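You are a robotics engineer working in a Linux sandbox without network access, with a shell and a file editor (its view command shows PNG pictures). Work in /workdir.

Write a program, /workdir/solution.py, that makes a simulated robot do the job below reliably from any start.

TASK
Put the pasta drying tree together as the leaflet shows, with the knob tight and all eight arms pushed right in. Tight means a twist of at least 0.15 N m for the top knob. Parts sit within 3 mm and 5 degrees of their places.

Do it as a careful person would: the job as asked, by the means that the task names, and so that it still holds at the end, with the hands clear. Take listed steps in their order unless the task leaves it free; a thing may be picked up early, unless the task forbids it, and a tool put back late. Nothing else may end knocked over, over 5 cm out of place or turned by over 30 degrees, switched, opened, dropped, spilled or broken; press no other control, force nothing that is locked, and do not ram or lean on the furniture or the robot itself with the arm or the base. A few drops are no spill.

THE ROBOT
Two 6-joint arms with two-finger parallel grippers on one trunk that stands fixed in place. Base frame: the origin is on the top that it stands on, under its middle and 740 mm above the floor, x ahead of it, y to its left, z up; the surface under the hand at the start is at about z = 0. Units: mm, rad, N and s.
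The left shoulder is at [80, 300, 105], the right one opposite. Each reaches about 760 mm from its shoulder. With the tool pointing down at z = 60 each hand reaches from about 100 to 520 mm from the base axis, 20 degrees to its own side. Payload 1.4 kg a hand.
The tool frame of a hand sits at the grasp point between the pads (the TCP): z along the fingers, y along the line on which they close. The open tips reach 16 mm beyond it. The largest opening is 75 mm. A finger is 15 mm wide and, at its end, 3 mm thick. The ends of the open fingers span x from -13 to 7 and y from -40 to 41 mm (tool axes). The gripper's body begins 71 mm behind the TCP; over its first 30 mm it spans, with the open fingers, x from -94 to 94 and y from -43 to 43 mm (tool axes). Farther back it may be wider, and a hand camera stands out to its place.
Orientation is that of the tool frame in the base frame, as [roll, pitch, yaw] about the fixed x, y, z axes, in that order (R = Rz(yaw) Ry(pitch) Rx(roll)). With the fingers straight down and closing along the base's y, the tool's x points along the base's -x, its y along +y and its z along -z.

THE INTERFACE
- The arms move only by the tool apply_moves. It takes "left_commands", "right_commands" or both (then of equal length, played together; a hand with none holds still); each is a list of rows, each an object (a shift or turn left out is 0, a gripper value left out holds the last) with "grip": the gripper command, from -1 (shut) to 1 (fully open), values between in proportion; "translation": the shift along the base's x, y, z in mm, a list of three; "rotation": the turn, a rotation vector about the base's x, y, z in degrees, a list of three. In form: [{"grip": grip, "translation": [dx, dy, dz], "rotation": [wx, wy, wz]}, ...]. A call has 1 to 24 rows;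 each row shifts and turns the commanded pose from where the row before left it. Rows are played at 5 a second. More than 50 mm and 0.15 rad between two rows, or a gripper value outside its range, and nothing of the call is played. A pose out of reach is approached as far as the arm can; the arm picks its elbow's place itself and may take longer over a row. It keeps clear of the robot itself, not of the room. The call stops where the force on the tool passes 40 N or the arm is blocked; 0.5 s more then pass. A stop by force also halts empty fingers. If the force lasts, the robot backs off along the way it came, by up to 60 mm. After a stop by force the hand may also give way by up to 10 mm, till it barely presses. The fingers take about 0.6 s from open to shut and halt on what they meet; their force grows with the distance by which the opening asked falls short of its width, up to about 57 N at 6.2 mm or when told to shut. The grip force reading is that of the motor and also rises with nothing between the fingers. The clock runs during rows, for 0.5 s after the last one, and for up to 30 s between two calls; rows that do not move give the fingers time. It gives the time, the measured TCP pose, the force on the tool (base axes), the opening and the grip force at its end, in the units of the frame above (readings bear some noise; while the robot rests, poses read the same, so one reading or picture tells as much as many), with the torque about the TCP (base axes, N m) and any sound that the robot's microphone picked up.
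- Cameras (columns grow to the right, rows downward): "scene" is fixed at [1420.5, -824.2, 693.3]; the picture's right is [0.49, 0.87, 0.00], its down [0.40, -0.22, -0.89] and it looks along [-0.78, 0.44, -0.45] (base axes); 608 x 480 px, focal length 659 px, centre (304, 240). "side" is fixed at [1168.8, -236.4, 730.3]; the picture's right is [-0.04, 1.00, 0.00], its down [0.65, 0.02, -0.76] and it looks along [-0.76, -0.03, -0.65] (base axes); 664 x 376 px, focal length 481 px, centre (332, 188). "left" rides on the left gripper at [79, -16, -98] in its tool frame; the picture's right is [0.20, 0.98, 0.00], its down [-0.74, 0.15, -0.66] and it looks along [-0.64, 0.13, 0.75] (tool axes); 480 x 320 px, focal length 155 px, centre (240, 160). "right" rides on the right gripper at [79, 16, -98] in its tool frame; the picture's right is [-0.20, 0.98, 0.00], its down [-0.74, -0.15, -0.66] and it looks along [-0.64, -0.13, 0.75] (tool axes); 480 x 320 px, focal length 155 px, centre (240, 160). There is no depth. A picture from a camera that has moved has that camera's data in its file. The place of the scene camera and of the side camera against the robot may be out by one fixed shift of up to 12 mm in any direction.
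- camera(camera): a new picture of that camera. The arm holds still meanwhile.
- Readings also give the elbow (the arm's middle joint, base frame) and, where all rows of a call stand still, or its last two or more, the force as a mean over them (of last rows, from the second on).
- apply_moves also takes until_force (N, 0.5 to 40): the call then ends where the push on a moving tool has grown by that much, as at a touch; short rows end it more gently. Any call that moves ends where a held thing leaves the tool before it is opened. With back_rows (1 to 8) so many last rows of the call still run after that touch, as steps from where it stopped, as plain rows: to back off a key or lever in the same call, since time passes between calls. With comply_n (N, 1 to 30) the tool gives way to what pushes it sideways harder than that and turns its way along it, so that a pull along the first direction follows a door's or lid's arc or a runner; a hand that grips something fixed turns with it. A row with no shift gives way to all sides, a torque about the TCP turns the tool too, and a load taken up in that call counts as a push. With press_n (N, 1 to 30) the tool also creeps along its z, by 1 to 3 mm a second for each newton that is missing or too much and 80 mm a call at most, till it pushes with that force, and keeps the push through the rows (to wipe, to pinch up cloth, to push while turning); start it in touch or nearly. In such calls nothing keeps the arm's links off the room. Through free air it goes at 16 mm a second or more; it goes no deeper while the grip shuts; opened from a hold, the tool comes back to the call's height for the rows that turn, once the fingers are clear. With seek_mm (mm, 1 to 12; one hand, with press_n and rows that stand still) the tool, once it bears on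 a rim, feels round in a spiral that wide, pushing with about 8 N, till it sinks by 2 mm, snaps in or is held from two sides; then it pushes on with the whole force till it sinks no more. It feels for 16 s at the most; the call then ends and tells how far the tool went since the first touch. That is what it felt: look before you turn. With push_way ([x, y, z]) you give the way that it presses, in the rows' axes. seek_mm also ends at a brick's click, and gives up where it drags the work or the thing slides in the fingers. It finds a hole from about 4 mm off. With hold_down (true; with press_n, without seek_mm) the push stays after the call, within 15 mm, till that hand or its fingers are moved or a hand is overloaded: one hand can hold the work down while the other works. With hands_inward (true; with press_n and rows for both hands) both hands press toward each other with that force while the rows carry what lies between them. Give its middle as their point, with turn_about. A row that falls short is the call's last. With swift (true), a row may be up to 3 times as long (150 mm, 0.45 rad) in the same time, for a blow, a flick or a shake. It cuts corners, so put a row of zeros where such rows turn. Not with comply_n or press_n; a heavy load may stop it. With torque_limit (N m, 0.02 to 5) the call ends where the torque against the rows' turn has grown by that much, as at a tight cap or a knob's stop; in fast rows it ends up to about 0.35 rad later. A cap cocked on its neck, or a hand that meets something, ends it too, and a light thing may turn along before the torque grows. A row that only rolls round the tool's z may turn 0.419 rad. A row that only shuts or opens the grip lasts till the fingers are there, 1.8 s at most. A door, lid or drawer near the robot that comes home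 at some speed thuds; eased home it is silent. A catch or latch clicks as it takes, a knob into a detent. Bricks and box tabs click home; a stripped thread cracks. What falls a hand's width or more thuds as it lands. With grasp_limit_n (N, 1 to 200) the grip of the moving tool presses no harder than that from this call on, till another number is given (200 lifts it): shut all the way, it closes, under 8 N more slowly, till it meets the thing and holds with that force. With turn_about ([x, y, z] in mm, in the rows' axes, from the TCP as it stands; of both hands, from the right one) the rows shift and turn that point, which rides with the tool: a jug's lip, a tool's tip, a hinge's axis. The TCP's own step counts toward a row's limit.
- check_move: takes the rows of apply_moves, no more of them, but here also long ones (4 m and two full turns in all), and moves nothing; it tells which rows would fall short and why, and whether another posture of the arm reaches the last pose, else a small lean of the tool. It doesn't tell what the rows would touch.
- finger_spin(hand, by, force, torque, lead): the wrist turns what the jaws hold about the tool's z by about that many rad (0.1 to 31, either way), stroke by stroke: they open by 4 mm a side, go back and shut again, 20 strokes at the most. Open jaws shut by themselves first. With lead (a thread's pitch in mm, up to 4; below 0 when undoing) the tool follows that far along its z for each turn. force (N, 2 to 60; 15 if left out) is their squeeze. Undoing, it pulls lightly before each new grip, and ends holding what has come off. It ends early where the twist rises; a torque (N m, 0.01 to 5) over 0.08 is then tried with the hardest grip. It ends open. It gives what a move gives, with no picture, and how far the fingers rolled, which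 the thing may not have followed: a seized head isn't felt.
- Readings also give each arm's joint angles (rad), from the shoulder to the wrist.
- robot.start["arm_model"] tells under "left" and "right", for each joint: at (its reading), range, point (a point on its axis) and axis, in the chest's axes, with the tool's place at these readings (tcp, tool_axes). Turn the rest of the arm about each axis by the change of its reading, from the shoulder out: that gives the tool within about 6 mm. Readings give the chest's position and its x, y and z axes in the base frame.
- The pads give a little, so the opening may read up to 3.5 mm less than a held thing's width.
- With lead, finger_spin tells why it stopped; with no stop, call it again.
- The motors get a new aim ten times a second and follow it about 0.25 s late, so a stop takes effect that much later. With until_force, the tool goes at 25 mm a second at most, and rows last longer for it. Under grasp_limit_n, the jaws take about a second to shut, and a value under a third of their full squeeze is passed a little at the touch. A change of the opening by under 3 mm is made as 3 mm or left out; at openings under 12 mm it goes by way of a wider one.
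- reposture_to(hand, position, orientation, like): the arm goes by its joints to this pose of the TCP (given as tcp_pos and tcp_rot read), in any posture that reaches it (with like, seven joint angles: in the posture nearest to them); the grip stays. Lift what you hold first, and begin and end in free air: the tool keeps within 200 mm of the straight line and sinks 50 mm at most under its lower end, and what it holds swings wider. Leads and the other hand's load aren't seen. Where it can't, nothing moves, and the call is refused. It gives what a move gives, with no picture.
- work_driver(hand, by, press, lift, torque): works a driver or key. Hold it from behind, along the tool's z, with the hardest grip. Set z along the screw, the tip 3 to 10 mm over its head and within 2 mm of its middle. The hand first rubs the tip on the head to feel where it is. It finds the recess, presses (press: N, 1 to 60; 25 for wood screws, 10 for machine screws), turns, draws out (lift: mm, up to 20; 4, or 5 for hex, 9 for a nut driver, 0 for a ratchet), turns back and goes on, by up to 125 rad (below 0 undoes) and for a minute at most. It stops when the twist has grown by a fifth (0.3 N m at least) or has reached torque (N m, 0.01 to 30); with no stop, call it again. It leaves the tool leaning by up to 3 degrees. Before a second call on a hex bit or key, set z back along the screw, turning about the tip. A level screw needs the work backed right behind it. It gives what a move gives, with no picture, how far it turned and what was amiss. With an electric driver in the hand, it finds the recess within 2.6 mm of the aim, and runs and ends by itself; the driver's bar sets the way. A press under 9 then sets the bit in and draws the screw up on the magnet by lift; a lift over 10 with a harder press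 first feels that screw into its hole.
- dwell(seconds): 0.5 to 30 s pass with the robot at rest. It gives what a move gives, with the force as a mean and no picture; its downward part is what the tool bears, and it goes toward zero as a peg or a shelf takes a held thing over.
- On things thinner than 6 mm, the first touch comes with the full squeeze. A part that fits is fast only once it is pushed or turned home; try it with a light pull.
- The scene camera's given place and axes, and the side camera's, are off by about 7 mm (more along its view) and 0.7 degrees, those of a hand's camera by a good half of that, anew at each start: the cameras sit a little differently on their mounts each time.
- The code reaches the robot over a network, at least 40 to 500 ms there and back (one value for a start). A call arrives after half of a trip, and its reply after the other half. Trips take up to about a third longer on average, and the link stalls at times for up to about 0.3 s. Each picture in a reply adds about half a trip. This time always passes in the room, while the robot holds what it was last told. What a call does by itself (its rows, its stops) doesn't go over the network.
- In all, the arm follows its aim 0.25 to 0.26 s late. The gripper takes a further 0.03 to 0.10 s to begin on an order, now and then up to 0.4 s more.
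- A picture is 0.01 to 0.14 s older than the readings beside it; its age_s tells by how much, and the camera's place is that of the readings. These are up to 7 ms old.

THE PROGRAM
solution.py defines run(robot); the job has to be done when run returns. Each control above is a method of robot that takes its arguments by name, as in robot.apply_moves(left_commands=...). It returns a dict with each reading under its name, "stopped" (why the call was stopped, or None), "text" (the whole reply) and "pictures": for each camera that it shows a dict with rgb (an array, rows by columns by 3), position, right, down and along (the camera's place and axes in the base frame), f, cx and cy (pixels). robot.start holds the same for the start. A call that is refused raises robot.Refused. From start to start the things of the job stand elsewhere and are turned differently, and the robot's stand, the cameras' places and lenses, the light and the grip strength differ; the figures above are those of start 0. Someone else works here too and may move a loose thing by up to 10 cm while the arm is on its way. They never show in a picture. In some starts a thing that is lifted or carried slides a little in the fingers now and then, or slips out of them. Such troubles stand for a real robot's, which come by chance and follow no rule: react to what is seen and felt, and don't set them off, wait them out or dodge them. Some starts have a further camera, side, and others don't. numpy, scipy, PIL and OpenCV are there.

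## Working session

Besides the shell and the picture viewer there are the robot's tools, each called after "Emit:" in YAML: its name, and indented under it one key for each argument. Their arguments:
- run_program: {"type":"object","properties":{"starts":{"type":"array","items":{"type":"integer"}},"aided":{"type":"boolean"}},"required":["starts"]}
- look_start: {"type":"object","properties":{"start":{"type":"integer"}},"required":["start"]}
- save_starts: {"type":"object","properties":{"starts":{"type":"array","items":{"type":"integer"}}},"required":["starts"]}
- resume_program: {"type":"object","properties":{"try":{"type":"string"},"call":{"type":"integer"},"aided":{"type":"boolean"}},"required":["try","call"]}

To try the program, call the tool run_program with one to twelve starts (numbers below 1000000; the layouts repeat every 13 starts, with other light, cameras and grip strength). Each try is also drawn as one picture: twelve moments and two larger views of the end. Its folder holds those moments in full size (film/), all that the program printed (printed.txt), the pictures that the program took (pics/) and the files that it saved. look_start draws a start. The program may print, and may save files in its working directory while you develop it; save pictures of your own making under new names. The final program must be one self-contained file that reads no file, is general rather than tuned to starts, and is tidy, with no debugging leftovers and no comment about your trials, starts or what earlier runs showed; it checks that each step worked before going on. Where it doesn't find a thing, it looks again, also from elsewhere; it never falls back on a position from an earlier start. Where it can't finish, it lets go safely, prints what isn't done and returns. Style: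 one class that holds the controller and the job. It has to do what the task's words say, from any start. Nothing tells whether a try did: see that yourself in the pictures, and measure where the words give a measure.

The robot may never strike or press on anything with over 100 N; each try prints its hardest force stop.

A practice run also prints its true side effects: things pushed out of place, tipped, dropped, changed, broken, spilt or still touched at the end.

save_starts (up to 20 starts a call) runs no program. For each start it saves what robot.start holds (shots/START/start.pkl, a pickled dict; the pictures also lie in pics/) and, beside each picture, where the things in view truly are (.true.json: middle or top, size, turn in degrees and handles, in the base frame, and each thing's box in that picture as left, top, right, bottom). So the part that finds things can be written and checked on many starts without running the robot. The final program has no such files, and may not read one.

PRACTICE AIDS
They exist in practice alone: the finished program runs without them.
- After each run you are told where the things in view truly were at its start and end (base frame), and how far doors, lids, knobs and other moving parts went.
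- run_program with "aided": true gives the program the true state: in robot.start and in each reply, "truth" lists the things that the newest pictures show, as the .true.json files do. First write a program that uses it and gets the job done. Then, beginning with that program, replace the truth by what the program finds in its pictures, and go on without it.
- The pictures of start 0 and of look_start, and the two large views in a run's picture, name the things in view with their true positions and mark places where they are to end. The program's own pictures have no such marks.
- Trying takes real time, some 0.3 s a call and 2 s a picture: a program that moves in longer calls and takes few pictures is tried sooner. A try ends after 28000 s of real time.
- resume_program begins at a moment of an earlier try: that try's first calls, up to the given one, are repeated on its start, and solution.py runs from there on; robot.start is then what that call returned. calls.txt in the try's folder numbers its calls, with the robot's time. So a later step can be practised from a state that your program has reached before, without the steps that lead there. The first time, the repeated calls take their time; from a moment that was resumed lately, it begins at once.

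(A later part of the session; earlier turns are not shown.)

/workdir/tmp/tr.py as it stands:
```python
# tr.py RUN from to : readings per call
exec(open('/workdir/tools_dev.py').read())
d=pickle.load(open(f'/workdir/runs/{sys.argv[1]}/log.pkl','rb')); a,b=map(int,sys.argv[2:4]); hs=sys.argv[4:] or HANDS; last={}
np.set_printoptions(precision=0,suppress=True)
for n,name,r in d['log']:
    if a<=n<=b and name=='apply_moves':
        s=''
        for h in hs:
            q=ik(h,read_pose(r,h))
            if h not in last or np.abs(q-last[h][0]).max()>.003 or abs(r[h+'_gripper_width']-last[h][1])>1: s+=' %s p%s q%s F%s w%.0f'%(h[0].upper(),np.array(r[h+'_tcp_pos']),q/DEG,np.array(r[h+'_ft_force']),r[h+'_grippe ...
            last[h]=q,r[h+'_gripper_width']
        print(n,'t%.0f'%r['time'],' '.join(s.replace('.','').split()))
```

```bash
cd /workdir; cat st; ./st 038_start22 'fit the dark hub 1' | cut -c1-170 | head -70
```

```text
#!/bin/bash
# st RUN 'step name N' : the lines of one step
W=${W:-150} /workdir/lg $1 | awk -v k="STEP $2" 'index($0,"STEP"){f=index($0,k)} f' | grep -v "stops so far: [0-9]*.\]" | sed 's/ t=[0-9]*\]/]/'
[236 #77] STEP fit the dark hub 1
[236 #77] FETCH dark hub direct inf left detour 10.1 (5.1, 'right', array([291.29, 202.86, 29. ]))
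[236 #77] TAKE right dark hub [ -5.14 -0. 19.13 169.16 0. 61.57] [-82.99 14.2 133.57 56.15 -33.08 51.11]
[240 #78] hover [-0.08 0.06 -0.12 -0.03 -0.03 0.02] [0.38 0.25 0.45 0.2 0.18 0.2 ]
[243 #79] at grasp [ 0.07 0.43 2.51 0.08 -0.13 -0.4 ]
[246 #80] lifted 57.8 [ 0.48 -0.12 0.99 0.15 0.11 -0.04] [0.42 0.25 0.57 0.42 0.66 0.29]
[251 #81] put dark hub [-0.17 3.3 0.2 0.28 0.07 0.08]
[254 #82] FETCH dark hub direct 0.0 left detour inf None
[254 #82] TAKE left dark hub [ 0. -0. 13. 137.9 0. 115.71] [-16.64 1.18 124.69 49.88 -9.05 -64.72]
[259 #83] hover [ 1.98 0.12 -0.39 -0.14 -0.01 -0.67] [0.55 0.49 0.57 0.44 0.16 0.16]
[262 #84] at grasp [-0.46 0.41 -0.9 -0.1 -0.2 -0.2 ]
[265 #85] lifted 57.6 [ 0.14 0.26 -1.54 -0.15 -0.48 -0.07] [0.69 0.31 0.57 0.38 0.34 0.34]
[272 #88] MATE dark hub ['left', 'right'] [ 0.49 -1.42 49.83] [-76.47 6.24 117.53 -46.9 -46.09 9.66]
[280 #90] centred 1.6
[284 #92] centred 1.5
[288 #94] centred 0.8
[290 #94] eased 20 (0, 0) [ 0.6 0.28 26.9 ] [-0.4, 1.1, -0.1]
[292 #96] looked [ 0.46 -0.07 28.14] True True
[298 #98] centred 0.5
[300 #98] eased 22 (0, 0) [ 0.79 -0.29 29.79] [0.9, -0.4, 0.0]
[302 #100] looked [ 0.63 0.09 30.57] True True
[308 #102] centred 1.2
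[310 #102] eased 22 (1, 0) [ 1.45 0.09 27.88] [0.8, 0.0, 0.5]
[312 #104] looked [ 1.53 -0.6 29.26] True True
[318 #106] centred 0.7
[320 #106] eased 22 (-1, 0) [ 0.06 0.09 27.23] [1.2, 1.0, 0.6]
[322 #108] looked [-0.3 -0.3 28.33] True True
[328 #110] centred 0.3
[330 #110] eased 22 (0, 1) [ 1.41 1.66 27.23] [0.1, 0.1, -0.8]
[332 #112] looked [ 1.39 1.17 28.79] True True
[338 #114] centred 1.2
[342 #116] centred 0.4
[344 #116] eased 22 (0, -1) [ 0.92 -1.2 29.07] [0.0, -0.3, 0.5]
[346 #118] looked [ 0.71 -1.14 30.13] True True
[349 #118] FAILURE the dark hub doesn't go in
```

```bash
cd /workdir; cat tmp/tt.py; ./py tmp/tt.py 038_start22 'dark hub' 86 106 | cut -c1-200; ./py tmp/tr.py 038_start22 286 302 left | cut -c1-200; K=1.6 ./py tmp/sh.py 038_start22 95 96 99 100
```

```text
# tt.py RUN name from to [step]: true and modelled place of a part per shot
exec(open('/workdir/tools_dev.py').read())
d=pickle.load(open(f'/workdir/runs/{sys.argv[1]}/log.pkl','rb')); name=sys.argv[2]; a,b=map(int,sys.argv[3:5]); last=None
W=World(d['start'],np.random.default_rng(0)); SH={b.name:b.shape for b in W.bodies if b.shape}
np.set_printoptions(precision=0,suppress=True)
for i,s in enumerate(d['shots'],1):
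    if a<=i<=b:
        t=[(t['centre'],t['yaw'],t.get('tilt')) for t in s['truth'] or () if NAMES.get(t['name'])==name]
        m=[(apply(T,SH[n].middle),seen,fit) for n,T,seen,fit in s.get('parts',()) if n==name]
        key=(t and tuple(np.round(np.array(t[0][0])/3)),m and tuple(np.round(m[0][0]/3)),m and m[0][1])
        if key!=last or sys.argv[5:]: print(i,s['cam'],s['n'],'true',*t,'model',*(m[0] if m else ()))
        last=key
86 left 268 true ([296.0, -130.0, 328.0], 61.0, 179) model [ 293. -130.  331.] True (np.float64(0.88), 287)
87 left 271 true ([295.0, -131.0, 327.0], 61.0, 179) model [ 293. -130.  330.] True (np.float64(0.87), 286)
88 right 272 true ([295.0, -131.0, 327.0], 61.0, 179) model [ 292. -130.  330.] True (np.float64(0.92), 86)
89 left 279 true ([293.0, -132.0, 308.0], 60.0, 179) model [ 290. -132.  311.] True (np.float64(0.83), 251)
95 left 291 true ([294.0, -131.0, 305.0], 60.0, 179) model [ 291. -131.  308.] True (np.float64(0.87), 233)
97 left 297 true ([295.0, -132.0, 311.0], 60.0, 179) model [ 291. -132.  314.] True (np.float64(0.8), 251)
99 left 301 true ([295.0, -131.0, 308.0], 60.0, 179) model [ 291. -131.  310.] True (np.float64(0.87), 237)
101 left 307 true ([295.0, -132.0, 311.0], 60.0, 179) model [ 291. -131.  314.] True (np.float64(0.84), 254)
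103 left 311 true ([295.0, -130.0, 307.0], 60.0, 179) model [ 291. -130.  309.] True (np.float64(0.84), 240)
105 left 317 true ([296.0, -132.0, 311.0], 60.0, 179) model [ 291. -133.  314.] True (np.float64(0.83), 251)
286 t590 L p[ 296 -133 317] q[-76 4 112 -39 -45 6] F[-1 1 -1] w58
290 t596 L p[ 296 -132 313] q[-76 4 113 -42 -45 5] F[-0 1 -0] w58
294 t599 L p[ 296 -133 317] q[-76 4 112 -39 -45 6] F[ 0 0 -4] w58
296 t604 L p[ 296 -133 319] q[-75 4 112 -39 -45 6] F[-1 -0 -0] w58
300 t611 L p[ 296 -132 316] q[-75 4 113 -41 -45 5] F[ 1 -0 0] w58
95 left call 291 post(np.float64(0.95), 98) pale hub(np.float64(0.85), 406) collar(np.float64(0.95), 112) dark hub(np.float64(0.87), 233)
96 right call 292 post(np.float64(0.8), 115) pale hub(np.float64(0.9), 232) collar(np.float64(0.93), 180) dark hub(np.float64(0.83), 88)
99 left call 301 post(np.float64(0.81), 106) pale hub(np.float64(0.91), 377) collar(np.float64(0.96), 115) dark hub(np.float64(0.87), 237)
100 right call 302 post(np.float64(0.76), 120) pale hub(np.float64(0.89), 236) collar(np.float64(0.88), 179) dark hub(np.float64(0.78), 89)
```

View /workdir/tmp/m.png

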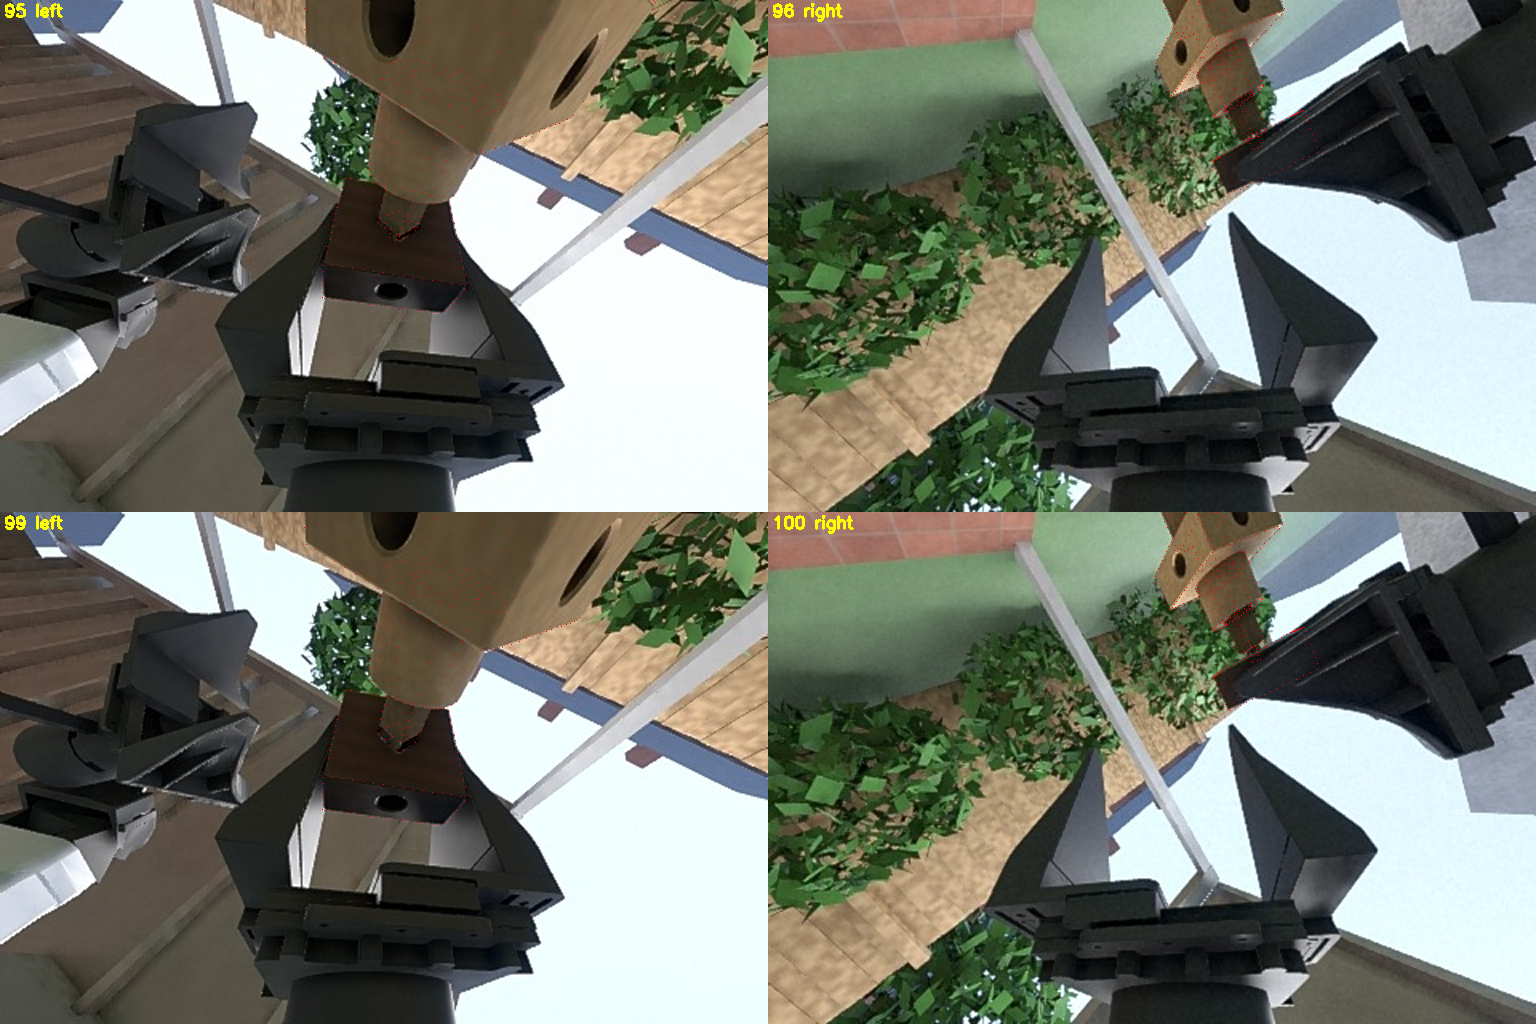

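```bash
cd /workdir; sed -n '288,292p' runs/038_start22/calls.txt | cut -c1-300; cat tmp/rep.py; cat tmp/a8.py | head -30; ls runs/038_start22/
```

```text
288 590.6 s camera
289 591.0 s check_move
290 596.3 s apply_moves
291 596.5 s camera
292 597.0 s camera
"""exact offline replay of a dev run from a checkpoint: d=replayer(run,ck,upto[,source]); d.assemble() raises Stop at call upto"""
exec(open('/workdir/tools_dev.py').read())
import glob
class Stop(BaseException): pass
class Tape:
    Refused=KeyError
    def __init__(s,run,n,upto):
        s.run=run; L=pickle.load(open(f'/workdir/runs/{run}/log.pkl','rb')); s.start=L['start']; s.log={k:(name,r) for k,name,r in L['log']}; s.shots={x['n']:x for x in L['shots']}; s.n=n; s.upto=upto; s.args={}
        s.files=sorted((f for f in glob.glob(f'/workdir/runs/{run}/pics/*.png') if '/000_' not in f),key=lambda f:int(f.split('/')[-1].split('_')[0])); s.order={x['n']:i for i,x in enumerate(L['shots'])}
        s.lines={int(l.split()[1]):l for l in open(f'/workdir/runs/{run}/log.txt') if l.startswith('  | ')}
    def __getattr__(s,name):
        if name.startswith('__'): raise AttributeError(name)
        def f(**kw):
            s.n+=1; s.args[s.n]=kw
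            if s.n>s.upto or s.log[s.n][0]!=name: raise Stop((s.n,name,s.log.get(s.n,[0])[0]))
            r=dict(s.log[s.n][1],text=s.lines.get(s.n,''))
            if name=='camera': r['pictures']={kw['camera']:dict(s.shots[s.n],rgb=cv2.imread(s.files[s.order[s.n]])[...,::-1].copy())}
            return r
        return f
def replayer(run,ck,upto,source=None):
    exec(compile(open(source or f'/workdir/runs/{run}/solution.py').read().replace("open('log.txt', 'w')","sys.stdout"),source or f'/workdir/runs/{run}/solution.py','exec'),globals())
    tape=Tape(run,ck,upto); d=Dev(tape); d.checkpoint=lambda n:None; d.tape=tape
    if ck: d.restore(f'/workdir/runs/{run}/ck_{ck}.pkl'); d.reply=tape.log[max(k for k in tape.log if k<=ck and tape.log[k][0] in ('apply_moves','dwell'))][1]
    return d
exec(open('/workdir/tmp/rep.py').read())
import io,contextlib
def go(run,ck,a,b,h):
    d=replayer(run,ck,b); orig=d.play; out=[]; of=d.follow; last={}
    def follow(hand,path,pace=42.): last['w']=d.world.readings_for(hand,fk(hand,path[-1])); last['T']=fk(hand,path[-1]); return of(hand,path,pace)
    def play(hand,commands):
        orig(hand,commands)
        if hand==h and d.robot.n>=a:
            q=d.world.joints[h]; w=last['w']
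            out.append('%d rows %d\n  wanted-read %s  cmd-read %s\n  sag %s fric %s\n  tool err %s'%(d.robot.n,len(commands),(w-q)/DEG,(commands[-1]-q)/DEG,d.sag[h]/DEG,friction(h,q)/DEG,untwist(inv(last['T'])@d.world.place(h))*U))
    d.play=play; d.follow=follow; d.say=lambda *a:None
    try: d.assemble()
    except Stop: pass
    builtins.print('\n'.join(out))
go('034_start9',683,687,691,'right')
go('034_start9',1101,1116,1122,'right')
calls.txt
ck_1017.pkl
ck_1067.pkl
ck_1158.pkl
ck_1238.pkl
ck_1302.pkl
ck_1358.pkl
ck_142.pkl
ck_1424.pkl
ck_1479.pkl
ck_189.pkl
ck_236.pkl
ck_32.pkl
ck_349.pkl
ck_448.pkl
ck_47.pkl
ck_538.pkl
ck_627.pkl
ck_704.pkl
ck_751.pkl
ck_96.pkl
ck_971.pkl
film
film.png
log.pkl
log.txt
pics
printed.txt
solution.py
```

```bash
cd /workdir && ls && wc -l src/*.py
```

```text
__pycache__
bak
lg
mk.sh
old
pics
py
runs
shots
sm
solution.py
src
st
start0
tmp
tools_ba.py
tools_crop.py
tools_dev.py
tools_fit.py
tools_mont.py
tools_sheet.py
tools_truth.py
   218 src/arms.py
   360 src/control.py
    86 src/dev.py
    99 src/finder.py
   319 src/job.py
   283 src/kin.py
   128 src/knob.py
   161 src/picture.py
   205 src/room.py
   265 src/shapes.py
   356 src/world.py
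    18 src/x1.py
    21 src/x2.py
    36 src/x3.py
    14 src/x4.py
    37 src/x5.py
    53 src/x6.py
  2659 total
```

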